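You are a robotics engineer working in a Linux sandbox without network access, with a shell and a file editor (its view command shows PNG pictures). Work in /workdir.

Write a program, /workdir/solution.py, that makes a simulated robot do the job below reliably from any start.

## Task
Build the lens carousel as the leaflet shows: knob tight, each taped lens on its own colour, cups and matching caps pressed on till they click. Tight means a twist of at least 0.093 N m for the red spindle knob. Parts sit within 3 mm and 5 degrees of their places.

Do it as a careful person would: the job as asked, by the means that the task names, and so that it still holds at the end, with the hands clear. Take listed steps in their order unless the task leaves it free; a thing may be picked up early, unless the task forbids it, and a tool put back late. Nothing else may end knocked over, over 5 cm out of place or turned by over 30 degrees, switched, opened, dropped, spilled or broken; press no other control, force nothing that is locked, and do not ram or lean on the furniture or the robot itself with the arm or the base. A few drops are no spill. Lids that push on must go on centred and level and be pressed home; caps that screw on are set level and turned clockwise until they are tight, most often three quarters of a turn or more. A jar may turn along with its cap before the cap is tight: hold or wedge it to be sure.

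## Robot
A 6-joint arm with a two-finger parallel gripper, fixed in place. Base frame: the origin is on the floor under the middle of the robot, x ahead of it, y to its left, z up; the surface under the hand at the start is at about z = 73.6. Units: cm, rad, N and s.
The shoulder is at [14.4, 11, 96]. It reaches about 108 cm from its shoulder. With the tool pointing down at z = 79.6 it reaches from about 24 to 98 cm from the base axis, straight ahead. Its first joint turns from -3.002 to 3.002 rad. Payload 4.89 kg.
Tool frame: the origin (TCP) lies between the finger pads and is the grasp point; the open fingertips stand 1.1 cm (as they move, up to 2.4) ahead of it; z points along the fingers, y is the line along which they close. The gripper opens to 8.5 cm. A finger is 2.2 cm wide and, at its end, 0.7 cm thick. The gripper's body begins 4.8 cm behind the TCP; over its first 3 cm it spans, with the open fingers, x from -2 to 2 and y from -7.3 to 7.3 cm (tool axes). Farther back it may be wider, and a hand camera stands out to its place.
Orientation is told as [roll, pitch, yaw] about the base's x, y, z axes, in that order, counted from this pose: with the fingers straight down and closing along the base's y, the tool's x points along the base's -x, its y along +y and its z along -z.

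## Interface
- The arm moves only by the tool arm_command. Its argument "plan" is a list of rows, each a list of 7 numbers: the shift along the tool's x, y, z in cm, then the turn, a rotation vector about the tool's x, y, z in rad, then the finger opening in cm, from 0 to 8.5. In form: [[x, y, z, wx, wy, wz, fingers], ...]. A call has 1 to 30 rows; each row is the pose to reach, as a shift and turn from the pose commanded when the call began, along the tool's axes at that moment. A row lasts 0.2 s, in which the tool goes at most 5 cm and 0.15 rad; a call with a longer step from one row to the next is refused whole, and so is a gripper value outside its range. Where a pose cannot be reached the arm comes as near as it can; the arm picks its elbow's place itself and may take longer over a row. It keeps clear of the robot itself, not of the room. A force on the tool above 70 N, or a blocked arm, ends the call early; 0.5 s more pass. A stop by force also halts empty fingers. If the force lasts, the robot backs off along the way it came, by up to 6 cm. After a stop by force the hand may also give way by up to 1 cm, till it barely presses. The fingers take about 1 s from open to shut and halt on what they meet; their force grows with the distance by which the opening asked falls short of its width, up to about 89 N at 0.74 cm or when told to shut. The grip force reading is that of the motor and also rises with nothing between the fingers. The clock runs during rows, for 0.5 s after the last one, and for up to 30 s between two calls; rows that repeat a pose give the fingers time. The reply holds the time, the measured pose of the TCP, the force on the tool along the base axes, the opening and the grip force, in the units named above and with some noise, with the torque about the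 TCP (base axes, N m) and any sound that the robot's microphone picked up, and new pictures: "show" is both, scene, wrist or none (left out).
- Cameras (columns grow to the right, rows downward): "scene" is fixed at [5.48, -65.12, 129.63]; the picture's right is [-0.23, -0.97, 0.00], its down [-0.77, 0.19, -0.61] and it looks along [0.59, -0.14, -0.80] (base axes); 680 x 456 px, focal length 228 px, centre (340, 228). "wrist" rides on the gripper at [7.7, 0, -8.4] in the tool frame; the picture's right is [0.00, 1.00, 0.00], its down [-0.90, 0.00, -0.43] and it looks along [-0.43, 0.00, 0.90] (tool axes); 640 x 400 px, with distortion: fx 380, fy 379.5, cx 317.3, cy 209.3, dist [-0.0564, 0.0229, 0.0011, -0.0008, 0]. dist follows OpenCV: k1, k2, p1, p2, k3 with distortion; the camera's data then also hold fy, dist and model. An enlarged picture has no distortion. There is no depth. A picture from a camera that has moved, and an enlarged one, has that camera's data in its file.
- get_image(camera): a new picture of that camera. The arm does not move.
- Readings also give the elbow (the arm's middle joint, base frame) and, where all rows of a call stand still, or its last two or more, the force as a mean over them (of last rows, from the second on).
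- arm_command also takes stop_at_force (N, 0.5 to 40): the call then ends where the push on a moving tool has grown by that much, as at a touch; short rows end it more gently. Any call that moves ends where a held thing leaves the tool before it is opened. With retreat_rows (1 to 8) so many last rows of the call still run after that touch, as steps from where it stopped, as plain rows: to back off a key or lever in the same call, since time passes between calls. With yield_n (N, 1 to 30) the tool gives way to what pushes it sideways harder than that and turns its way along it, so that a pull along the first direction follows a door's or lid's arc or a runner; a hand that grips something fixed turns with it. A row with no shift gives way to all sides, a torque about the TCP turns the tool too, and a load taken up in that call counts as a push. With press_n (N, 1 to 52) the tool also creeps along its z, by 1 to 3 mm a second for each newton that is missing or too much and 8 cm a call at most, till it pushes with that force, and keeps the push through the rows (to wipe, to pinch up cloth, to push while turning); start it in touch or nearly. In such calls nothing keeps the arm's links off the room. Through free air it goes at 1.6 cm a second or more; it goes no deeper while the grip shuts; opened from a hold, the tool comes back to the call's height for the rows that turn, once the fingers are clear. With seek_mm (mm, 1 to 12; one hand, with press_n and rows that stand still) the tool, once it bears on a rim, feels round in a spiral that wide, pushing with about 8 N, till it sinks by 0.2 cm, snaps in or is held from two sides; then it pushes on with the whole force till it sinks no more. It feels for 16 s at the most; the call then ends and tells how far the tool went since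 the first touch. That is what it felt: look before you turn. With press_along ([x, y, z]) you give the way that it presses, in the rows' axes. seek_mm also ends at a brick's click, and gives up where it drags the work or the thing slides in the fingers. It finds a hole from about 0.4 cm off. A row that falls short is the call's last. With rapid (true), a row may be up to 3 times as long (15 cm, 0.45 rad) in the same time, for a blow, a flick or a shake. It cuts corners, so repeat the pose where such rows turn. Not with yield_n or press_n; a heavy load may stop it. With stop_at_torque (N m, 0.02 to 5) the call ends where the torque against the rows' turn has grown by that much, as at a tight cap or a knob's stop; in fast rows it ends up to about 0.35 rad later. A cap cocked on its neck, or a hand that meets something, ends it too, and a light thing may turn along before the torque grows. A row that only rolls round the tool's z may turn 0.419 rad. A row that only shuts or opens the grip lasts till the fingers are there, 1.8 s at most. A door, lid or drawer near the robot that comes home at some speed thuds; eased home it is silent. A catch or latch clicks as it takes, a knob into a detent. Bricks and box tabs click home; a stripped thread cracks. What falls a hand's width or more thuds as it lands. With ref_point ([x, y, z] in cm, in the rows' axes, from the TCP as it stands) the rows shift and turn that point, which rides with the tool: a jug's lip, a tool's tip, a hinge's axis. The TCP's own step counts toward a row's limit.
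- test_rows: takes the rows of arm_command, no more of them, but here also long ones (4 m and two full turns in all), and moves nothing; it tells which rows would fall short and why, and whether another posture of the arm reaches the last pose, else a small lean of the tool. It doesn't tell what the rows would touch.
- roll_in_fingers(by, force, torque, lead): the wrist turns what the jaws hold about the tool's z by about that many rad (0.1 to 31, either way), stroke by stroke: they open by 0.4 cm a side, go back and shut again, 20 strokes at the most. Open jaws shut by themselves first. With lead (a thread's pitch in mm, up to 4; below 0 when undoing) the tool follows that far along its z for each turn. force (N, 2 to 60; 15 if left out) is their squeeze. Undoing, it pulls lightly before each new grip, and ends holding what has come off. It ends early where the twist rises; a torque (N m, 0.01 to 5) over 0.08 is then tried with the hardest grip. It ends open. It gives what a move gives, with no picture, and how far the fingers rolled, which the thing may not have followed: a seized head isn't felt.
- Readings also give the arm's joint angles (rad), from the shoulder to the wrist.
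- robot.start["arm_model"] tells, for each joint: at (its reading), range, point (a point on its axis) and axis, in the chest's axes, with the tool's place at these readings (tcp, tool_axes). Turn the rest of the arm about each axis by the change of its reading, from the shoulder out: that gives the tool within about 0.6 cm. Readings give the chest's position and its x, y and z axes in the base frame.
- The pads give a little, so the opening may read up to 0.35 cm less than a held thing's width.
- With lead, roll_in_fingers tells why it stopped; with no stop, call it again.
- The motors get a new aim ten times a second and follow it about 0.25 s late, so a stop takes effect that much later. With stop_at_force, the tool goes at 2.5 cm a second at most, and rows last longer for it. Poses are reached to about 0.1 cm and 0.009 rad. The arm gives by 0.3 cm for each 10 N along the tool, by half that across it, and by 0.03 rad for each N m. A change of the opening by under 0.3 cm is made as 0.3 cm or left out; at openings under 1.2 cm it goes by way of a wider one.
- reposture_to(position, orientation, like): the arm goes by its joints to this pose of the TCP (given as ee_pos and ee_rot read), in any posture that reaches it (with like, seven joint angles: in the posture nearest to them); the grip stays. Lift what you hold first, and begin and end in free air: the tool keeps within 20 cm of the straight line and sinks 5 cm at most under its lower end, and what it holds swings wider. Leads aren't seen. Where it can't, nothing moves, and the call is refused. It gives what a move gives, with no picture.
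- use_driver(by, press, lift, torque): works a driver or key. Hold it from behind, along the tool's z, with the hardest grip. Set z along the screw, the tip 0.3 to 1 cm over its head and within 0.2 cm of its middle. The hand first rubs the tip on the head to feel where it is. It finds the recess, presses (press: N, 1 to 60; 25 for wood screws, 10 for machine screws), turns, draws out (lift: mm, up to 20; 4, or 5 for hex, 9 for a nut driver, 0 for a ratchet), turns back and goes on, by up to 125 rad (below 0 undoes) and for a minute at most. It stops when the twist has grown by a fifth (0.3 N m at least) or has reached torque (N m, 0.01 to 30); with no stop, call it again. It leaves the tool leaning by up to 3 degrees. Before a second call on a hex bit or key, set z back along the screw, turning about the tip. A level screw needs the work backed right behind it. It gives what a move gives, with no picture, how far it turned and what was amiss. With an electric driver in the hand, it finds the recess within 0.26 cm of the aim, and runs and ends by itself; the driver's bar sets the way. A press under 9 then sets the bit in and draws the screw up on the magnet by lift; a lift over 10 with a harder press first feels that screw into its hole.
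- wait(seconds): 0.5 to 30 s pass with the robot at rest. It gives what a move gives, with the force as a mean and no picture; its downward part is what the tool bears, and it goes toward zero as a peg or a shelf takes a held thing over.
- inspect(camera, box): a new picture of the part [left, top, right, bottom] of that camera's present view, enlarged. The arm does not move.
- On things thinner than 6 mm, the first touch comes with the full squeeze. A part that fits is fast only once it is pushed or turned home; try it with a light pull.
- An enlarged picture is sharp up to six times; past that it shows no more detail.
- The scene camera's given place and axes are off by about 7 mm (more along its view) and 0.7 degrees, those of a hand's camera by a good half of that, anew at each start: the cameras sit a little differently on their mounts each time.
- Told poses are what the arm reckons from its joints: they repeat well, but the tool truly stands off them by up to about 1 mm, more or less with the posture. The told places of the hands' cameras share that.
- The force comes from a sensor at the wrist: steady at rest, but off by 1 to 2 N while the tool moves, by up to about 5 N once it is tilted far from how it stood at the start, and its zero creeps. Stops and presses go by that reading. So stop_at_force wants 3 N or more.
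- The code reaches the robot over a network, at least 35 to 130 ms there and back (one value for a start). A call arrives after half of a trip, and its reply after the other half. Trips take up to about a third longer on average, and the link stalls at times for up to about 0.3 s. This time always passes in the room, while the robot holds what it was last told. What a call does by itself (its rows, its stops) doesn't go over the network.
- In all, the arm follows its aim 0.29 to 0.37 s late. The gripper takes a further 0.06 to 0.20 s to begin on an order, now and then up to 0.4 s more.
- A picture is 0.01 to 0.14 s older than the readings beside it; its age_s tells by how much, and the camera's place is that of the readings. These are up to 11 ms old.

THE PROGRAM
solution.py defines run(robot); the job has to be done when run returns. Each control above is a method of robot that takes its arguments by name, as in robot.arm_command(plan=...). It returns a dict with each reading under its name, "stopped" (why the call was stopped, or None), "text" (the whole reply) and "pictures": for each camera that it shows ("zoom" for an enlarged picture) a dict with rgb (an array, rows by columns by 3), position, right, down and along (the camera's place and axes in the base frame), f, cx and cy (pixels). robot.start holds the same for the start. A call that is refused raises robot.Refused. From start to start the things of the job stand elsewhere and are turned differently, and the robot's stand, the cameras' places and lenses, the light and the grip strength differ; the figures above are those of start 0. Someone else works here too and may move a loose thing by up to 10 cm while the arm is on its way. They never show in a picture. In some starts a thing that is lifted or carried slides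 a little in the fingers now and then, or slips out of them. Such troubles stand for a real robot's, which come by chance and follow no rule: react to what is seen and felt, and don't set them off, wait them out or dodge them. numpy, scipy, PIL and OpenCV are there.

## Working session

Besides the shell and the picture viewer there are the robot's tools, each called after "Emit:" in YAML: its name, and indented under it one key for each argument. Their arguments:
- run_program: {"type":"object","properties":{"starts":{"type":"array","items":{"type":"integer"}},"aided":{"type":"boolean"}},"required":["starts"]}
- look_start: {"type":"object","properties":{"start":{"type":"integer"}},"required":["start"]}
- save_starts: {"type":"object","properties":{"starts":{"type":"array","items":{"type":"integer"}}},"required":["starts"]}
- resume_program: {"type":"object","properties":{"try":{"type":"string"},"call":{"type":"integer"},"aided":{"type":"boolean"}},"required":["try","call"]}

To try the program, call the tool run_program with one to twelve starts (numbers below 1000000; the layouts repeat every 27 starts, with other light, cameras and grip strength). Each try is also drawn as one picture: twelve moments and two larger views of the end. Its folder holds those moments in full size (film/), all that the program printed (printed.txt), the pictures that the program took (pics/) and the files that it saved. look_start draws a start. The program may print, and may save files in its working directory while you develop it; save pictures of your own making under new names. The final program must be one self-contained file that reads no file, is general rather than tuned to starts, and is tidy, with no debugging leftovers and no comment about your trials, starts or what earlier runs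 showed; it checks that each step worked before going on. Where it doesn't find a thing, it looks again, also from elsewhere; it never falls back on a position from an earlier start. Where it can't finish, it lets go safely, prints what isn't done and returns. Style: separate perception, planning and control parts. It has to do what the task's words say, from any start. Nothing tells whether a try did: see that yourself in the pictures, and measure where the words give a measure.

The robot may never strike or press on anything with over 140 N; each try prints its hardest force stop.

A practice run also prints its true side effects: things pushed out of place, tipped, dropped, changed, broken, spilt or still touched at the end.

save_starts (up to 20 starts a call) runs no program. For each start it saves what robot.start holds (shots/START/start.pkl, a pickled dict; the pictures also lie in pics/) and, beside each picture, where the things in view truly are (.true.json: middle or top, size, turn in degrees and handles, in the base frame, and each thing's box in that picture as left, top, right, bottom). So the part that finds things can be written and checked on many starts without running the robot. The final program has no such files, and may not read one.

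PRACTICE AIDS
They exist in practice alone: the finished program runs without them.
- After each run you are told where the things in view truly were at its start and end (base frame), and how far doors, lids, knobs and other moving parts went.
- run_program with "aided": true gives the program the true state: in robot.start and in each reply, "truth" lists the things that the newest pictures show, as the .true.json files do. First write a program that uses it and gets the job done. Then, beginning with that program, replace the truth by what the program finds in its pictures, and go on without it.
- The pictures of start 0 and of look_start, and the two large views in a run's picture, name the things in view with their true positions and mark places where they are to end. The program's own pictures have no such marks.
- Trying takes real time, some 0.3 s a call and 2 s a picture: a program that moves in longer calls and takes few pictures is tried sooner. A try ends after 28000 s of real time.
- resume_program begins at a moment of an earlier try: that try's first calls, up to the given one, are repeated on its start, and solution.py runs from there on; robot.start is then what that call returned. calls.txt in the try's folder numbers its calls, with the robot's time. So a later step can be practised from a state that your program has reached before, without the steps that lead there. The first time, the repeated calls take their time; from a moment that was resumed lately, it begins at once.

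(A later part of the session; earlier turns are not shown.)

```bash
cd /workdir && cat src/d_detect.py src/e_room.py src/f_held.py src/m_plan.py
```

```text
HUES = {"red": (2, 22), "wood": (22, 20), "brass": (45, 26), "yellow": (52, 24),
        "green": (135, 55), "blue": (218, 42)}


def surroundings(view, piece):
    """Brightness of what lies round a piece."""
    around = piece.to_base((piece.shape.radius + 1.2) * heading(np.arange(0, 6.28, 0.2)))
    pixels = view.pixels(around)
    values = sample(view.rgb, pixels[None])[0].max(1)[view.shows(pixels)]
    return np.percentile(values, 60) / 255 + 0.01 if len(values) else 0.5


def likeness(rgb, colour, backdrop):
    """From 0 to 1, how much each sample looks like the named colour."""
    hue, saturation, value = cv2.cvtColor(rgb[None].astype(np.float32) / 255, cv2.COLOR_RGB2HSV)[0].T
    vivid = saturation * value / (value + 0.12)
    if colour in HUES:
        middle, width = HUES[colour]
        return ramp(abs((hue - middle + 180) % 360 - 180), width, 0.6 * width) * ramp(vivid, 0.1, 0.24)
    low, high = {"white": (0.7, 1.05), "grey": (1.6, 1.15), "black": (1.5, 0.6)}[colour]
    return ramp(vivid, 0.34, 0.2) * ramp(value / backdrop, low, high)


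def paint_samples(view, piece, radius, z, others=()):
    points = radius * heading(np.arange(0, 6.28, 0.17)) + z * UP
    points = piece.to_base(points[~piece.shape.hides(points, piece.to_own(view.eye))])
    points = points[unhidden(view, points, others)]
    return sample(view.rgb, view.pixels(points)[None])[0] if len(points) > 3 else None


def paint_score(view, piece, others=()):
    """From 0 to 1, how well the colours in the picture suit the piece."""
    backdrop = surroundings(view, piece)
    scores = []
    for radius, z, colour in piece.shape.paint:
        rgb = paint_samples(view, piece, radius, z, others)
        if rgb is None:
            scores.append(0.6)
        elif radius > piece.shape.radius and z > 1 and colour != "black":
            tape = np.sort(likeness(rgb, colour, 0.45 * backdrop))[len(rgb) // 2:]
            scores.append(0.4 + 0.6 * tape.mean())
        else:
            scores.append(likeness(rgb, colour, backdrop).mean())
    return (min(scores) + np.mean(scores)) / 2


def examine(view, piece, reach, others=()):
    """The piece's best place nearby, scored by edges and colours, and the share of it that shows."""
    found, share = slide_to_fit(view, piece, reach, 0.1, others)
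    if share > 0:
        found.score *= 0.25 + 0.75 * paint_score(view, found, others)
    return found, share


def spot(view, shapes, level, cell=0.14):
    """Likely places of upright shapes on a level, from circles in the picture laid flat."""
    corners = view.rays(grid([0, view.size[0]], [0, view.size[1]]))
    ground = view.eye + corners * (view.eye[2] - level) / np.maximum(-corners[:, 2:], 0.55)
    low, high = np.minimum(ground.min(0), view.eye), np.maximum(ground.max(0), view.eye)
    xs, ys = np.arange(low[0], high[0], cell), np.arange(low[1], high[1], cell)
    plane = np.stack(np.meshgrid(xs, ys, [level]), -1)[:, :, 0]
    fields, found = {}, []

    def circles(radius, z):
        if z not in fields:
            pixels = view.pixels(plane + z * UP)
            valid = view.shows(pixels)
            fields[z] = edge_field(sample(view.tones, pixels), 0.8, valid) * valid[..., None]
        x, y = np.meshgrid(*2 * [steps(radius + 2 * cell, cell)])
        band = np.exp(-((np.hypot(x, y) - radius) / (0.7 * cell)) ** 2)
        band = band / band.sum() * np.exp(2j * np.arctan2(y, x))
        return sum(cv2.filter2D(fields[z][..., k], -1, part, borderType=cv2.BORDER_CONSTANT)
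                   for k, part in enumerate((band.real, band.imag)))

    for shape in shapes:
        votes = np.mean([circles(*key) for key in shape.keys], axis=0)
        rows, cols = np.nonzero((votes == cv2.dilate(votes, np.ones((13, 13)))) & (votes > 0.13))
        for best in np.argsort(-votes[rows, cols])[:8]:
            piece, share = examine(view, Piece(shape, plane[rows[best], cols[best]]), 0.4)
            if share > 0.5 and piece.score > 0.18:
                found.append(piece)
    return found


def weigh(views, piece):
    """A piece's score and place over all the views that show it."""
    near = [view for view in views if view.shows(view.pixels(piece.middle))]
    sightings = [(found, share ** 2) for found, share in (examine(view, piece, 0.2) for view in near)]
    total = sum(weight for _, weight in sightings)
    if total < 0.25:
        return replace(piece, score=0.0)
    return replace(piece, place=sum(found.place * weight for found, weight in sightings) / total,
                   score=sum(found.score * weight for found, weight in sightings) / (total + 0.15))


def overlap(piece, other):
    return apart(piece.place, other.place) < 0.9 * (piece.shape.radius + other.shape.radius)


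def choose(candidates, wanted, least=0.24):
    """The best candidates that do not overlap, no more of a shape than are wanted."""
    def merit(piece):
        return (piece.score - least / 2) * sum(radius for radius, _ in piece.shape.keys) ** 0.4

    wanted, chosen = list(wanted), []
    for piece in sorted(candidates, key=merit, reverse=True):
        if piece.score > least and piece.shape in wanted and not any(overlap(piece, p) for p in chosen):
            chosen.append(piece)
            wanted.remove(piece.shape)
    return chosen


def distinct(candidates):
    kept = []
    for piece in sorted(candidates, key=lambda p: -p.score):
        if not any(p.shape is piece.shape and apart(p.place, piece.place) < 0.4 for p in kept):
            kept.append(piece)
    return kept


def raised_points(views, table, pieces):
    """Points of things that stand up from the table and are no parts, from pairs of views."""
    sift = cv2.SIFT_create(contrastThreshold=0.02)
    marks = []
    for view in views:
        grey = cv2.normalize(view.tones.mean(2), None, 0, 255, cv2.NORM_MINMAX, cv2.CV_8U)
        keys, codes = sift.detectAndCompute(grey, 1 - view.covered)
        if len(keys) > 2:
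            marks.append((view.eye, view.rays([key.pt for key in keys]), codes))
    cloud = [np.zeros((0, 3))]
    for (eye, rays, codes), (eye2, rays2, codes2) in itertools.combinations(marks, 2):
        if not 6 < apart(eye, eye2) < 24:
            continue
        pairs = [(best.queryIdx, best.trainIdx) for best, second in cv2.BFMatcher().knnMatch(codes, codes2, k=2)
                 if best.distance < 0.8 * second.distance]
        if pairs:
            a, b = rays[[i for i, _ in pairs]], rays2[[j for _, j in pairs]]
            across = np.cross(a, b)
            spread = (across ** 2).sum(1) + 1e-9
            reach = (np.cross(eye2 - eye, b) * across).sum(1) / spread
            meet = (abs(across @ (eye2 - eye)) / np.sqrt(spread) < 0.15) & (reach > 8) & (spread > 0.01)
            cloud.append((eye + reach[:, None] * a)[meet])
    cloud = np.unique(np.round(np.vstack(cloud), 1), axis=0)
    cloud = cloud[(cloud[:, 2] > table + 1.2) & (cloud[:, 2] < table + 28)]
    for piece in pieces:
        cloud = cloud[apart(cloud, piece.place) > piece.shape.radius + 1.5]
    return cloud[(np.linalg.norm(cloud[:, None] - cloud, axis=2) < 2.5).sum(1) >= 4]


def leaning_boards(cloud, table):
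    """Points that fill in the printed boards, such as the leaflet, that the cloud shows in patches."""
    random, boards = np.random.default_rng(0), [np.zeros((0, 3))]
    while len(cloud) > 20:
        a, b, c = cloud[random.integers(len(cloud), size=(3, 1500))]
        normals = np.cross(b - a, c - a)
        sizes = np.linalg.norm(normals, axis=1) + 1e-9
        normals /= sizes[:, None]
        offsets = cloud - a[:, None]
        on = (abs((offsets * normals[:, None]).sum(2)) < 0.25) & (apart(offsets, 0) < 28)
        on &= ((sizes > 12) & (abs(normals[:, 2]) < 0.85) & (abs(normals[:, 2]) > 0.15))[:, None]
        on = on[on.sum(1).argmax()]
        if on.sum() < 20:
            break
        patch = cloud[on]
        middle = patch.mean(0)
        normal = np.linalg.svd(patch - middle, full_matrices=False)[2][2]
        cloud = cloud[abs((cloud - middle) @ normal) > 2.0]
        along = np.cross(normal, UP) / math.hypot(*normal[:2])
        rise = np.cross(normal, along)
        sides = (patch - middle) @ along
        if np.ptp(sides) > 8:
            cells = grid(np.arange(sides.min() - 5, sides.max() + 5.5, 1.5), np.arange(0, 27, 1.2))
            boards.append(middle + cells[:, :1] * along + (table + cells[:, 1:] - middle[2]) * rise / rise[2])
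    return np.vstack(boards)


def measure_hold(view, hold):
    """How a part really sits in the fingers, and how well that matches the picture."""
    def match(trial, shifts, detail):
        return edge_scores(view, trial.piece(view.tcp, view.tool), shifts @ view.tool.T, detail)[0]

    def polish(rough, spread):
        def scene(change):
            return [(view, rough.slid(change[:3], change[3]).piece(view.tcp, view.tool))]

        change = adjust(scene, np.array(spread))
        exact = rough.slid(change[:3], change[3])
        return exact, match(exact, np.zeros((1, 3)), 0.02)[0]

    level = grid(steps(0.15, 0.05), steps(0.1, 0.05), [0.0]) @ tool_axes(0, hold.lean)
    same, same_score = polish(hold.slid(level[match(hold, level, 0.03).argmax()], 0), [0.1, 0.1, 0.004, 0.002])
    sight = (hold.piece(view.tcp, view.tool).middle - view.eye) @ view.tool
    sight /= np.linalg.norm(sight)
    shifts = grid(steps(1.5, 0.25), steps(1.5, 0.08)) @ [sight, np.cross(sight, [0, 1, 0])]
    tilts = steps(0.42, 0.06)
    scores = np.array([match(same.slid(0, tilt), shifts, 0.05) for tilt in tilts])
    tilt, shift = np.unravel_index(scores.argmax(), scores.shape)
    slid, slid_score = polish(same.slid(shifts[shift], tilts[tilt]), [0.3, 0.1, 0.3, 0.1])
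    return (slid, slid_score) if slid_score > same_score + 0.02 else (same, same_score)


def disc_places(platter, angle):
    return platter.place + PLATTER_DECK * UP + DISC_CIRCLE * heading(angle + np.arange(4) * math.pi / 2)


def read_discs(view, platter):
    """The platter's four discs by their colours, or None where the picture doesn't tell."""
    angles = np.arange(0, math.pi / 2, 0.015)
    probe = Piece(DISC[COLOURS[0]], platter.place + PLATTER_DECK * UP)
    shifts = np.vstack([disc_places(platter, angle) for angle in angles]) - probe.place
    scores = edge_scores(view, probe, shifts, 0.07)[0].reshape(-1, 4).mean(1)
    places = disc_places(platter, angles[scores.argmax()])
    suits = np.array([[paint_score(view, Piece(DISC[colour], place), [platter]) for place in places]
                      for colour in COLOURS])
    orders = sorted(itertools.permutations(range(4)), key=lambda order: -suits[range(4), order].sum())
    if scores.max() < 0.1 or suits[range(4), orders[0]].sum() < suits[range(4), orders[1]].sum() + 0.25:
        return None
    return {colour: Piece(DISC[colour], places[index]) for colour, index in zip(COLOURS, orders[0])}


# --------------------------------------------------------------------------------------------
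# Planning
# --------------------------------------------------------------------------------------------

FINGER_GAP = 1.4
LEANS = sorted([0, 0.08, 0.16, 0.24, 0.32, 0.4, -0.08, -0.16, -0.24, -0.32, -0.4, -0.5, -0.6, -0.7,
                -0.8, -0.9], key=abs)


class Linkage:
    """The arm's proportions, to tell which poses it reaches."""

    def __init__(self, start):
        model = start["arm_model"]
        points, axes = np.array(model["point"]), np.array(model["axis"])
        wrist = points[6] + axes[6] * ((points[5] - points[6]) @ axes[6])

        def length(a, b):
            return np.linalg.norm(np.cross(a - b, axes[1]))

        self.shoulder = np.array(start["chest position"]) + points[0]
        self.span = length(points[3], points[1]) + length(points[4], points[3])
        self.knuckle = length(wrist, points[4])
        self.sideways = (wrist - points[0]) @ axes[1]
        self.hand = np.linalg.norm(model["tcp"] - wrist)
        self.swing = list(model["range"][0])
        self.roll = model["range"][6][1] - 0.12

    def bearing(self, point):
        return math.atan2(point[1] - self.shoulder[1], point[0] - self.shoulder[0])

    def spot(self, bearing, distance, z):
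        return at_height(self.shoulder + distance * heading(bearing), z)

    def posture(self, pose):
        """The stretch that the arm has to spare, and its first and last joint's angles."""
        back, _, down = pose.axes.T
        wrist = pose.tcp - self.hand * down - self.shoulder
        first = math.atan2(wrist[1], wrist[0]) - math.asin(self.sideways / max(apart(wrist, 0), self.sideways))
        across = heading(first + math.pi / 2)
        out = np.cross(down, across)
        out /= np.linalg.norm(out)
        spare = self.span - np.linalg.norm(wrist - self.knuckle * out - self.sideways * across)
        return spare, first, math.atan2(np.cross(back, out) @ down, -out @ back)

    def reaches(self, pose, spare=1.2):
        left, first, last = self.posture(pose)
        return left > spare and self.swing[0] < first < self.swing[1] and abs(last) < self.roll

    def within_reach(self, pose):
        """The pose, drawn in as far as the arm needs."""
        for _ in range(3):
            spare, first, _ = self.posture(pose)
            if spare > 0.5 and self.swing[0] <= first <= self.swing[1]:
                break
            bearing = self.bearing(pose.tcp) + np.clip(first, *self.swing) - first
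            distance = apart(pose.tcp, self.shoulder) - max(0.6 - spare, 0)
            pose = replace(pose, tcp=self.spot(bearing, distance, pose.tcp[2]))
        return pose

    def unwound_yaw(self, pose):
        _, first, last = self.posture(pose)
        return first - last + wrap(pose.yaw - first + last)

    def line(self, start, goal, stride):
        """Poses along a straight line; the wrist turns evenly and the way round that it can."""
        def swing(tcp):
            return self.posture(Pose(tcp, 0, 0))[1]

        twists = [self.unwound_yaw(pose) - swing(pose.tcp) for pose in (start, goal)]
        marks = np.linspace(0, 1, 21)
        tcps = start.tcp + marks[:, None] * (goal.tcp - start.tcp)
        yaws = np.interp(marks, [0, 1], twists) + [swing(tcp) for tcp in tcps]
        leans = np.interp(marks, [0, 1], [start.lean, goal.lean])
        effort = np.maximum(np.linalg.norm(np.diff(tcps, axis=0), axis=1) / stride,
                            np.hypot(np.diff(yaws), np.diff(leans)) / 0.12) + 1e-6
        effort = np.concatenate([[0], np.cumsum(effort)])
        rows = np.linspace(0, effort[-1], math.ceil(effort[-1]) + 1)[1:]
        table = np.column_stack([np.interp(rows, effort, column) for column in (*tcps.T, yaws, leans)])
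        return [self.within_reach(Pose(row[:3], row[3], row[4])) for row in table]


def columns_of(piece):
    """Upright cylinders (x, y, top, radius) that enclose a piece."""
    if piece.axes[2, 2] < 0.99:
        rims = piece.rims()
        return [(*piece.middle[:2], rims[:, 2].max(), apart(rims, piece.middle).max())]
    section = piece.shape.section
    return [(*(piece.place + corner[1] * UP), corner[0]) for corner in section
            if (section >= corner).all(1).sum() == 1]


def clearance(points, columns):
    """The least distance from the points to the columns that reach up to them."""
    columns = columns[columns[:, 2] > points[:, 2].min() - 0.05]
    beside = apart(points[:, None], columns[:, :3]) - columns[:, 3]
    above = points[:, None, 2] - columns[:, 2]
    gaps = np.where((beside > 0) & (above > 0), np.hypot(beside, above), np.maximum(beside, above))
    return gaps.min(initial=9.0)


def lift_needed(points, columns, margin):
    """How far the points must rise to pass over the columns."""
    over = apart(points[:, None], columns[:, :3]) < columns[:, 3] + margin
    return (columns[:, 2] + margin - points[:, None, 2])[over].max(initial=-50.0)


def nearby(columns, point, reach=16):
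    return columns[apart(columns[:, :3], point) < columns[:, 3] + reach]


def planned_hold(shape, lean):
    """The hold with the fingertips' lower corners as far down the part as they may go."""
    axes = tool_axes(0, lean)
    side = 0.55 * np.clip(lean / 0.3, -1, 1)
    rise = shape.band_low + (1.1 - abs(side)) * abs(math.sin(lean))
    return Hold(shape, np.array([side, 0, tip_ahead(shape.width)]) - rise * axes[2], lean)


def best_stance(linkage, hold, place, columns, rise, shunned=()):
    """The cost and pose of the roomiest way to have a part at a place and go straight up from it."""
    hand, columns = hand_points(hold.shape.width + FINGER_GAP), nearby(columns, place)
    columns = columns[apart(columns[:, :3], place) + columns[:, 3] > hold.shape.width / 2 + 0.2]
    best = math.inf, None
    for yaw in linkage.bearing(place) + np.linspace(-math.pi, math.pi, 40, endpoint=False):
        pose = hold.pose(place, yaw)
        if not (linkage.reaches(pose) and linkage.reaches(pose.shifted(rise * UP), 0.6)):
            continue
        spare, _, last = linkage.posture(pose)
        room = clearance(pose.tcp + hand @ pose.axes.T, columns)
        cost = 2 * max(1.6 - room, 0) ** 2 + 4 * (room < 0.1) + 0.1 * abs(last) + 0.3 * max(3 - spare, 0)
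        cost += sum(1.5 for other in shunned if abs(wrap(yaw - other)) < 0.5)
        if room > -0.3 and cost < best[0]:
            best = cost, pose
    return best


def plan_grasp(linkage, piece, columns, goal=None, rise=0, most_lean=1.0, shunned=()):
    """The hold and pose in which to take a part, such that it can also be set at the goal."""
    best = math.inf, None, None
    for lean in LEANS:
        penalty = 4 * abs(lean)
        if penalty > best[0] or abs(lean) > most_lean:
            break
        hold = planned_hold(piece.shape, lean)
        cost, pose = best_stance(linkage, hold, piece.place, columns, 7, shunned)
        if goal is not None and cost + penalty < best[0]:
            cost += best_stance(linkage, hold, goal, columns, rise)[0]
        if cost + penalty < best[0]:
            best = cost + penalty, hold, pose
    return best[1:]


def viewpoint(linkage, body, columns, floor, point, yaw, lean, depth=11):
    """A clear pose from which the camera looks steeply down on a point, past what is held."""
    axes = tool_axes(yaw, lean)
    for back in np.arange(depth, depth + 25):
        pose = linkage.within_reach(Pose(point - axes @ [3.5, 0, back], yaw, lean))
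        points = pose.tcp + body @ axes.T
        if points[:, 2].min() > floor and lift_needed(points, nearby(columns, pose.tcp), 1.2) <= 0:
            return pose
    raise Setback("there is no room to look")


def route(linkage, body, columns, floor, start, goal, stride):
    """Poses that lead up, across above everything, and down to the goal."""
    level = max(start.tcp[2], goal.tcp[2])
    for _ in range(2):
        high_start, high_goal = (linkage.within_reach(replace(pose, tcp=at_height(pose.tcp, level)))
                                 for pose in (start, goal))
        lifts = [0.0]
        for pose in [high_start] + linkage.line(high_start, high_goal, 1.5):
            points = pose.tcp + body @ pose.axes.T
            lifts += [floor - points[:, 2].min(), lift_needed(points, nearby(columns, pose.tcp), 1.1)]
        level += max(lifts)
        if max(lifts) < 0.1:
            break
    corners = [start] + [linkage.within_reach(replace(pose, tcp=at_height(pose.tcp, level)))
                         for pose in (start, goal) if level > pose.tcp[2] + 0.1] + [goal]
    poses = []
    for here, there in zip(corners, corners[1:]):
        poses += linkage.line(here, there, stride) + [there]
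    return poses


def free_spot(linkage, shape, near, ground, columns):
    """A roomy place for a part in easy reach, on the ground that the parts were found on."""
    hull = cv2.convexHull(ground[:, :2].astype(np.float32))
    spots = grid(*(np.arange(ground[:, k].min(), ground[:, k].max(), 1.5) for k in (0, 1)), [ground[0, 2]])
    inside = [cv2.pointPolygonTest(hull, (float(x), float(y)), False) >= 0 for x, y, _ in spots]
    spots = np.vstack([spots[inside], ground])
    room = (apart(spots[:, None], columns[:, :3]) - columns[:, 3]).min(1) - shape.radius
    distance = apart(spots, linkage.shoulder)
    merit = np.minimum(room, 5.5) - 0.3 * np.maximum(distance - 80, 0) - 0.03 * apart(spots, near)
    merit -= 50 * (room < 0.5)
    for index in np.argsort(-merit):
        if linkage.swing[0] + 0.05 < linkage.posture(Pose(spots[index], 0, 0))[1] < linkage.swing[1] - 0.05:
            return spots[index]
    raise Setback("there is no free place on the table")
```

```bash
cd /workdir && cat src/p_control.py src/z_debug.py
```

```text
# --------------------------------------------------------------------------------------------
# Control
# --------------------------------------------------------------------------------------------

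SQUEEZE = 0.8
GIVE = np.array([0.012, 0.012, 0.032])


class Arm:
    """Moves the hand and keeps its latest readings."""

    def __init__(self, robot):
        self.robot, self.linkage = robot, Linkage(robot.start)
        self.opening, self.hold, self.clicked = FULL_OPEN, None, False
        self.note(robot.start)
        self.rest_force = self.force

    def note(self, reply):
        self.reply = reply
        self.tcp = np.array(reply["ee_pos"], float)
        self.axes = Rotation.from_euler("xyz", reply["ee_rot"]).as_matrix() @ tool_axes(0, 0)
        self.width = reply["gripper_width"]
        self.force = np.array(reply.get("mean force", reply["contact_force"]), float)
        self.clicked |= any(word in str(reply.get("heard")) for word in ("snap", "click"))

    @property
    def pose(self):
        return Pose(self.tcp, math.atan2(-self.axes[0, 1], self.axes[1, 1]),
                    math.atan2(-self.axes[2, 0], -self.axes[2, 2]))

    @property
    def held(self):
        return self.hold.piece(self.tcp, self.axes)

    @property
    def load(self):
        return self.force - self.rest_force

    def body(self):
        """Points on the hand and on what it holds, in the tool frame."""
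        if self.hold is None:
            return hand_points(self.opening)
        return np.vstack([hand_points(self.width), self.hold.piece(np.zeros(3), np.eye(3)).rims()])

    def row(self, shift, axes=None):
        spin = np.zeros(3) if axes is None else Rotation.from_matrix(self.axes.T @ axes).as_rotvec()
        return [float(value) for value in (*(np.asarray(shift) @ self.axes), *spin, self.opening)]

    def send(self, rows, **options):
        """Runs rows; tells whether they were stopped early."""
        self.note(self.robot.arm_command(plan=rows, **options))
        stopped, fell_short = self.reply["stopped"], "out of reach" in self.reply["text"]
        if self.hold and stopped:
            self.note(self.robot.wait(seconds=0.5))
        if self.hold and self.width < self.hold.shape.width - 0.5:
            name, self.hold = self.hold.shape.name, None
            raise Setback(f"the {name} is not in the fingers")
        if fell_short:
            raise Setback("a pose was out of reach")
        return bool(stopped)

    def follow(self, poses):
        poses = list(poses)
        while poses:
            rows = []
            while poses and len(rows) < 30:
                row = self.row(poses[0].tcp - self.tcp, poses[0].axes)
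                if rows and np.linalg.norm(row[3:6]) > 2.8:
                    break
                rows.append(row)
                poses.pop(0)
            if self.send(rows):
                raise Setback("the arm was stopped on its way")

    def glide(self, goal, stride=4.0):
        self.follow(self.linkage.line(self.pose, goal, stride) + [goal])

    def nudge(self, shift):
        self.send([self.row(shift)] * 3)

    def grip(self, opening):
        self.opening = min(opening, FULL_OPEN)
        self.send([self.row(np.zeros(3))] * 2)

    def find_swing(self, bearing, height):
        """Narrows the first joint's range to where the arm clears the robot's own stand."""
        linkage = self.linkage
        self.glide(Pose(linkage.spot(bearing, 66, height), bearing, 0))
        for end, side in enumerate((-1, 1)):
            free, blocked = 0.0, 1.5
            for _ in range(7):
                trial = (free + blocked) / 2
                poses = [Pose(linkage.spot(bearing + side * trial * t, 66, height - 22 * t),
                              bearing + side * trial * t, 0) for t in (0.33, 0.67, 1)]
                reply = self.robot.test_rows(plan=[self.row(p.tcp - self.tcp, p.axes) for p in poses])
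                free, blocked = (free, trial) if "fall short" in reply["text"] else (trial, blocked)
            linkage.swing[end] = linkage.posture(self.pose)[1] + side * (free - 0.01)

    def feel_down(self, distance, slow=0.8, limit=5):
        """Goes straight down, the last bit slowly; tells whether it touched something."""
        if distance < 0.02:
            return False
        quick = max(distance - slow, 0)
        depths = [*np.linspace(0, quick, min(math.ceil(quick / 0.5), 16) + 1)[1:],
                  *np.linspace(quick, distance, math.ceil((distance - quick) / 0.15) + 1)[1:]]
        return self.send([self.row(-depth * UP) for depth in depths + [distance] * 2], stop_at_force=limit)

    def centre(self, place):
        """Brings the held part over a place; the joints stick a little, so it eases them to and fro."""
        out = self.linkage.bearing(self.tcp)
        sway = heading(out) + heading(out + math.pi / 2)
        for attempt in range(10):
            error = at_height(place - self.held.place, 0)
            if np.linalg.norm(error) < 0.02 + 0.003 * attempt:
                break
            shift = error * (1.0 if np.linalg.norm(error) > 0.1 else 0.6)
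            self.send([self.row(shift + size * sway) for size in (0.13, -0.1, 0.07, -0.04, 0, 0, 0)])
        self.rest_force = self.force

    def press(self, done, limit):
        """Pushes down in small steps, giving way sideways, till done() or the force limit."""
        for _ in range(40):
            if done() or self.load[2] > limit:
                break
            self.nudge(at_height(GIVE * self.load, -0.15))
        return done()

    def ease_off(self):
        for _ in range(6):
            if np.linalg.norm(self.load) < 3:
                break
            self.nudge(GIVE * self.load)

    def twist_test(self, torque):
        """Turns what is gripped slowly clockwise; tells whether it stood that torque."""
        self.nudge(np.zeros(3))
        rest = self.reply["moment"][2]
        for _ in range(25):
            self.send([self.row(np.zeros(3), self.axes @ turn(0.04 * UP))] * 2)
            if abs(self.reply["moment"][2] - rest) > torque:
                return True
        return False




_count = itertools.count()


def log(*items, view=None, pieces=(), others=()):
    def text(x):
        if isinstance(x, (float, np.floating)):
            return "%.2f" % x
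            return "[" + " ".join(text(y) for y in x) + "]"
        return str(x)
    line = " ".join(text(x) for x in items)
    if view is not None:
        im = view.rgb[:, :, ::-1].copy()
        for p in pieces:
            for u in view.pixels(p.to_base(visible_outline(view, p, others)[0])):
                cv2.circle(im, (int(round(u[0])), int(round(u[1]))), 1, (255, 0, 255), -1)
        name = "v%03d" % next(_count)
        cv2.putText(im, name + " " + line[:60], (3, 14), 0, 0.5, (0, 255, 255))
        cv2.imwrite(name + ".jpg", im)
        line += " @" + name
    with open("log.txt", "a") as f:
        f.write(line + "\n")


def print(*a):
    import builtins
    builtins.print(*a)
    log("PRINT", *a)
```

```bash
cd /workdir && sed -n 1,290p src/t_job.py
```

```text
# --------------------------------------------------------------------------------------------
# The job
# --------------------------------------------------------------------------------------------

TOLD_TABLE = 73.6
SURVEY_HEIGHT = 30
SAFE_HEIGHT = 8.3
KNOB_TWIST = 0.2
KNOB_LEAD_MM = 1.5
SURE = 0.36


@dataclass(frozen=True)
class Seat:
    """Where a part goes: on what, and its underside's height above that one's, home and on entering."""
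    shape: Shape
    support: Piece
    home: float
    mouth: float
    snaps: bool = False

    @property
    def place(self):
        return self.support.place + self.home * UP


class Bench:
    """What stands where."""

    def __init__(self):
        self.table = TOLD_TABLE
        self.loose, self.built, self.discs = [], [], {}
        self.fixed = np.zeros((0, 4))
        self.ground = None

    def columns(self, without=None):
        pieces = [piece for piece in self.loose + self.built if piece is not without]
        return np.vstack([self.fixed] + [columns_of(piece) for piece in pieces])

    def move_carousel(self, shift, angle=0.0):
        axis = self.built[0].place
        for piece in self.built:
            piece.place = axis + shift + turn(angle * UP) @ (piece.place - axis)

    def angle_between(self, place, other):
        a, b = place - self.built[0].place, other - self.built[0].place
        return wrap(math.atan2(b[1], b[0]) - math.atan2(a[1], a[0]))

    def follow(self, piece, place):
        """Takes in that a piece of the carousel is found at this place."""
        if apart(piece.place, self.built[0].place) > 3:
            self.move_carousel(0, self.angle_between(piece.place, place))
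        self.move_carousel(place - piece.place)


class Scout:
    """Takes the camera about and keeps the bench up to date."""

    def __init__(self, robot, arm, bench):
        self.robot, self.arm, self.linkage, self.bench = robot, arm, arm.linkage, bench
        self.mount = np.zeros(6)
        scene = robot.start["pictures"]["scene"]
        eye, along = np.array(scene["position"]), np.array(scene["along"])
        self.middle = self.linkage.bearing(eye + along * (TOLD_TABLE - eye[2]) / along[2])

    def travel(self, goal):
        arm, bench = self.arm, self.bench
        arm.follow(route(self.linkage, arm.body(), bench.columns(), bench.table + SAFE_HEIGHT,
                         arm.pose, goal, 2.5 if arm.hold else 4.0))

    def go_and_look(self, point, yaw, lean, depth=11):
        bench = self.bench
        self.travel(viewpoint(self.linkage, self.arm.body(), bench.columns(), bench.table + SAFE_HEIGHT,
                              point, yaw, lean, depth))

    def view_of(self, picture):
        return View(picture, self.arm.tcp, self.arm.axes, self.arm.width, self.mount)

    def picture(self, hide=()):
        view = self.view_of(self.robot.get_image(camera="wrist")["pictures"]["wrist"])
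        for piece in list(hide) + ([self.arm.held] if self.arm.hold else []):
            view.cover(piece.rims())
        return view

    def close_up(self, point, reach):
        """An enlarged picture of what lies within reach of a point."""
        start = self.robot.start
        axes = Rotation.from_euler("xyz", start["ee_rot"]).as_matrix() @ tool_axes(0, 0)
        camera = View(start["pictures"]["wrist"], np.array(start["ee_pos"]), axes, FULL_OPEN, self.mount)
        point = camera.tcp + axes @ ((point - self.arm.tcp) @ self.arm.axes)
        half = min(reach * camera.scale(point), camera.size[1] / 2)
        middle = np.clip(camera.pixels(point), half, camera.size - half)
        box = [float(value) for value in (*(middle - half), *(middle + half))]
        return self.view_of(self.robot.inspect(camera="wrist", box=box)["pictures"]["zoom"])

    def survey_pose(self, index, side=-1):
        bearing = self.middle + 0.11 * index
        tcp = self.linkage.spot(bearing, (62, 80)[index % 2], self.bench.table + SURVEY_HEIGHT)
        return Pose(tcp, bearing + side * math.pi / 2, -0.15)

    def calibrate(self):
        """Measures the camera's mount and the table's height on the first clear part in sight."""
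        shapes = [CUP, RING, *CAP.values()]
        for index in sorted(range(-10, 11, 2), key=abs):
            if not self.linkage.reaches(self.survey_pose(index)):
                continue
            self.arm.glide(self.survey_pose(index))
            marks = choose(spot(self.picture(), shapes, self.bench.table), KIT, SURE)
            handy = self.linkage.spot(self.middle + 0.1, 62, 0)
            for mark in sorted(marks, key=lambda piece: apart(piece.place, handy))[:2]:
                if apart(mark.place, self.linkage.shoulder) < 76 and self.calibrate_on(mark):
                    return
        raise Setback("no part was seen well enough to check the camera on")

    def calibrate_on(self, mark):
        views = []
        for twist, lean, *offset in [(-1.9, 0, 3, 0, 14), (0, 0, 3, 0, 27), (0, 0, 3, 0, 12),
                                     (0, 0, 3, 9, 13), (0, 0, 3, -9, 13), (0, 0.35, 2, 0, 14),
                                     (1.5, -0.45, 2, 0, 16), (1.5, 0, 2, 0, 13)]:
            yaw = self.linkage.bearing(mark.place) + twist
            pose = Pose(mark.middle - tool_axes(yaw, lean) @ offset, yaw, lean)
            if self.linkage.reaches(pose):
                self.arm.glide(pose)
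                if not views:
                    mark = slide_to_fit(self.picture(), mark, 2.0)[0]
                views.append(self.close_up(mark.middle, 4.6))
        if len(views) < 7:
            return False
        mount, (mark,), scores = calibrate(views, [mark])
        log("cal", mount[:3], mount[3:] * 1000, mark.place, mark.shape.name, scores)
        if len(scores) < len(views) or min(scores) < 0.3 or np.median(scores) < 0.45:
            return False
        self.mount, self.bench.table = mount, mark.place[2]
        return True

    def survey(self, wanted):
        """Sweeps over the table, and again the other way round, till the wanted parts are found."""
        views, candidates, found = [], [], []
        shapes = list(dict.fromkeys(wanted))
        for side, margin in ((-1, 0.4), (1, 1.2)):
            for indices in (range(0, -14, -1), range(1, 14)):
                for index in indices:
                    pose = self.survey_pose(index, side)
                    known = [p.place for p in candidates if p.score > 0.5] + [p.place for p in self.bench.loose]
                    bearings = [self.middle] + [self.linkage.bearing(place) for place in known]
                    if not min(bearings) - margin < self.linkage.bearing(pose.tcp) < max(bearings) + margin:
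                        break
                    if self.linkage.reaches(pose):
                        self.travel(pose)
                        views.append(self.picture(self.bench.built))
                        candidates += spot(views[-1], shapes, self.bench.table)
            found = choose([weigh(views, piece) for piece in distinct(candidates)], wanted)
            if len(found) == len(wanted) and min(piece.score for piece in found) > SURE:
                break
        log("survey", len(views), [(p.shape.name[:8], p.score) for p in found])
        return found

    def map_room(self):
        """Looks outward along the table for the leaflet and whatever else stands up from it."""
        bench, views = self.bench, []
        bearings = [self.linkage.bearing(place) for place in bench.ground]
        for bearing in np.arange(max(bearings) + 0.1, min(bearings) - 0.1, -0.16):
            pose = Pose(self.linkage.spot(bearing, 64, bench.table + SURVEY_HEIGHT), bearing, 0.6)
            if self.linkage.reaches(pose):
                self.travel(pose)
                views.append(self.picture())
        cloud = raised_points(views, bench.table, bench.loose + bench.built)
        points = np.vstack([cloud, leaning_boards(cloud, bench.table)])
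        bench.fixed = np.column_stack([points, np.full(len(points), 0.3)])
        log("room", len(cloud), len(points))

    def take_stock(self):
        bench = self.bench
        self.arm.find_swing(self.middle, bench.table + SURVEY_HEIGHT)
        self.calibrate()
        found = self.survey(KIT)
        bench.built = [piece for piece in found if piece.shape is FOOT]
        bench.loose = [piece for piece in found if piece.shape is not FOOT]
        if not bench.built:
            raise Setback("the foot was not found")
        bench.ground = np.array([piece.place for piece in found])
        self.map_room()

    def refresh(self, view):
        """Follows loose parts that have been moved, as far as this view shows them."""
        bench = self.bench
        doubtful = [piece for piece in bench.loose if weigh([view], piece).score < 0.25]
        settled = [piece for piece in bench.loose + bench.built if piece not in doubtful]
        shapes = [piece.shape for piece in doubtful if apart(piece.place, view.eye) < 36]
        fresh = [piece for piece in spot(view, list(dict.fromkeys(shapes)), bench.table)
                 if not any(overlap(piece, other) for other in settled)]
        for piece in choose(fresh, shapes, 0.42):
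            stale = min((p for p in doubtful if p.shape is piece.shape), key=lambda p: apart(p.place, piece.place))
            if apart(stale.place, piece.place) < 14:
                log("moved", stale.shape.name, stale.place, piece.place, piece.score)
                stale.place = piece.place
                doubtful.remove(stale)

    def search(self, wanted):
        """Finds all loose parts anew."""
        self.bench.loose = [piece for piece in self.survey(wanted)
                            if not any(overlap(piece, other) for other in self.bench.built)]

    def fix(self, piece, reach=0.6):
        """The exact place of a piece under the camera, or None where it isn't there."""
        view = self.close_up(piece.top - 0.5 * UP, min(max(piece.shape.radius, 3) + 1.3, 5.5))
        if self.arm.hold:
            view.cover(self.arm.held.rims())
        others = [other for other in self.bench.loose + self.bench.built
                  if other is not piece and other.top[2] > piece.place[2] + 0.1
                  and apart(other.place, piece.place) < piece.shape.radius + other.shape.radius + 7]
        found = pin_down(view, piece, reach, others)
        paint = paint_score(view, found, others)
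        log("fix", piece.shape.name, found.place, found.place - piece.place, found.score, paint, view=view, pieces=[found], others=others)
        return found.place if found.score > SURE and paint > 0.15 else None

    def check_hold(self):
        """Looks how the part sits in the fingers."""
        arm = self.arm
        view = self.close_up(arm.held.middle, max(arm.hold.shape.width, arm.hold.shape.height) / 2 + 1.5)
        hold, score = measure_hold(view, arm.hold)
        log("hold", hold.offset - arm.hold.offset, hold.lean - arm.hold.lean, score, arm.width, view=view, pieces=[hold.piece(arm.tcp, arm.axes)])
        if score < 0.25:
            raise Setback(f"the {hold.shape.name} sits badly in the fingers")
        arm.hold = hold

    def overviews(self, point):
        """Pictures of the surroundings of a point from above, each from another side."""
        bearing, distance = self.linkage.bearing(point), apart(point, self.linkage.shoulder)
        for twist in (0, -1.5, 1.5, 2.5):
            tcp = self.linkage.spot(bearing, min(distance, 82), self.bench.table + SURVEY_HEIGHT)
            self.travel(self.linkage.within_reach(Pose(tcp, bearing + twist, -0.05)))
            yield self.picture()

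    def find_carousel(self):
        """Finds again where the carousel stands and how its platter is turned."""
        bench = self.bench
        base = max(bench.built, key=lambda piece: piece.shape.radius)
        for view in self.overviews(base.place):
            found = choose(spot(view, [base.shape], base.place[2]), [base.shape], 0.18)
            if not found:
                continue
            bench.move_carousel(pin_down(view, found[0], 0.2).place - base.place)
            discs = read_discs(view, base) if base.shape is PLATTER else {}
            log("carousel", base.place, found[0].score, discs and [d.place for d in discs.values()], view=view, pieces=[base, *(discs or {}).values()])
            if discs is None:
                continue
            if bench.discs:
                bench.move_carousel(0, bench.angle_between(bench.discs["blue"].place, discs["blue"].place))
            else:
                bench.discs = discs
                bench.built += discs.values()
            return
        raise Setback("the carousel was not found")

    def sight(self, seat, stance):
        """Measures the seat from near the pose in which the part is to go on."""
        for _ in range(2):
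            pose = stance()
            self.go_and_look(seat.support.top, pose.yaw, pose.lean)
            place = self.fix(seat.support)
            if place is not None:
                self.bench.follow(seat.support, place)
                return
            self.find_carousel()
        raise Setback(f"the {seat.support.shape.name} was not seen in its place")


class Job:
    """Takes the leaflet's steps, checks each, and tries again where one goes wrong."""

    def __init__(self, robot):
        self.robot, self.arm, self.bench = robot, Arm(robot), Bench()
        self.linkage, self.scout = self.arm.linkage, Scout(robot, self.arm, self.bench)
        self.to_do = [shape for shape in KIT if shape is not FOOT]
        self.shunned = []

    def build(self):
        bench = self.bench
        self.scout.take_stock()
        ring = self.fit(Seat(RING, bench.built[0], 1.6, 7.4))
        self.make_room()
        platter = self.fit(Seat(PLATTER, ring, 1.2, 5.8))
        collar = self.fit(Seat(COLLAR, platter, 3.8, 4.6))
        self.fit(Seat(KNOB, collar, 0.8, 1.8))
        self.scout.find_carousel()
        cups = {c: self.fit(Seat(CUP, bench.discs[c], 0.0, 0.82, snaps=True)) for c in COLOURS}
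        lenses = {c: self.fit(Seat(LENS[c], cups[c], 1.0, 2.1)) for c in COLOURS}
        for c in COLOURS:
            self.fit(Seat(CAP[c], lenses[c], LENS[c].height - 0.8, LENS[c].height, snaps=True))
```

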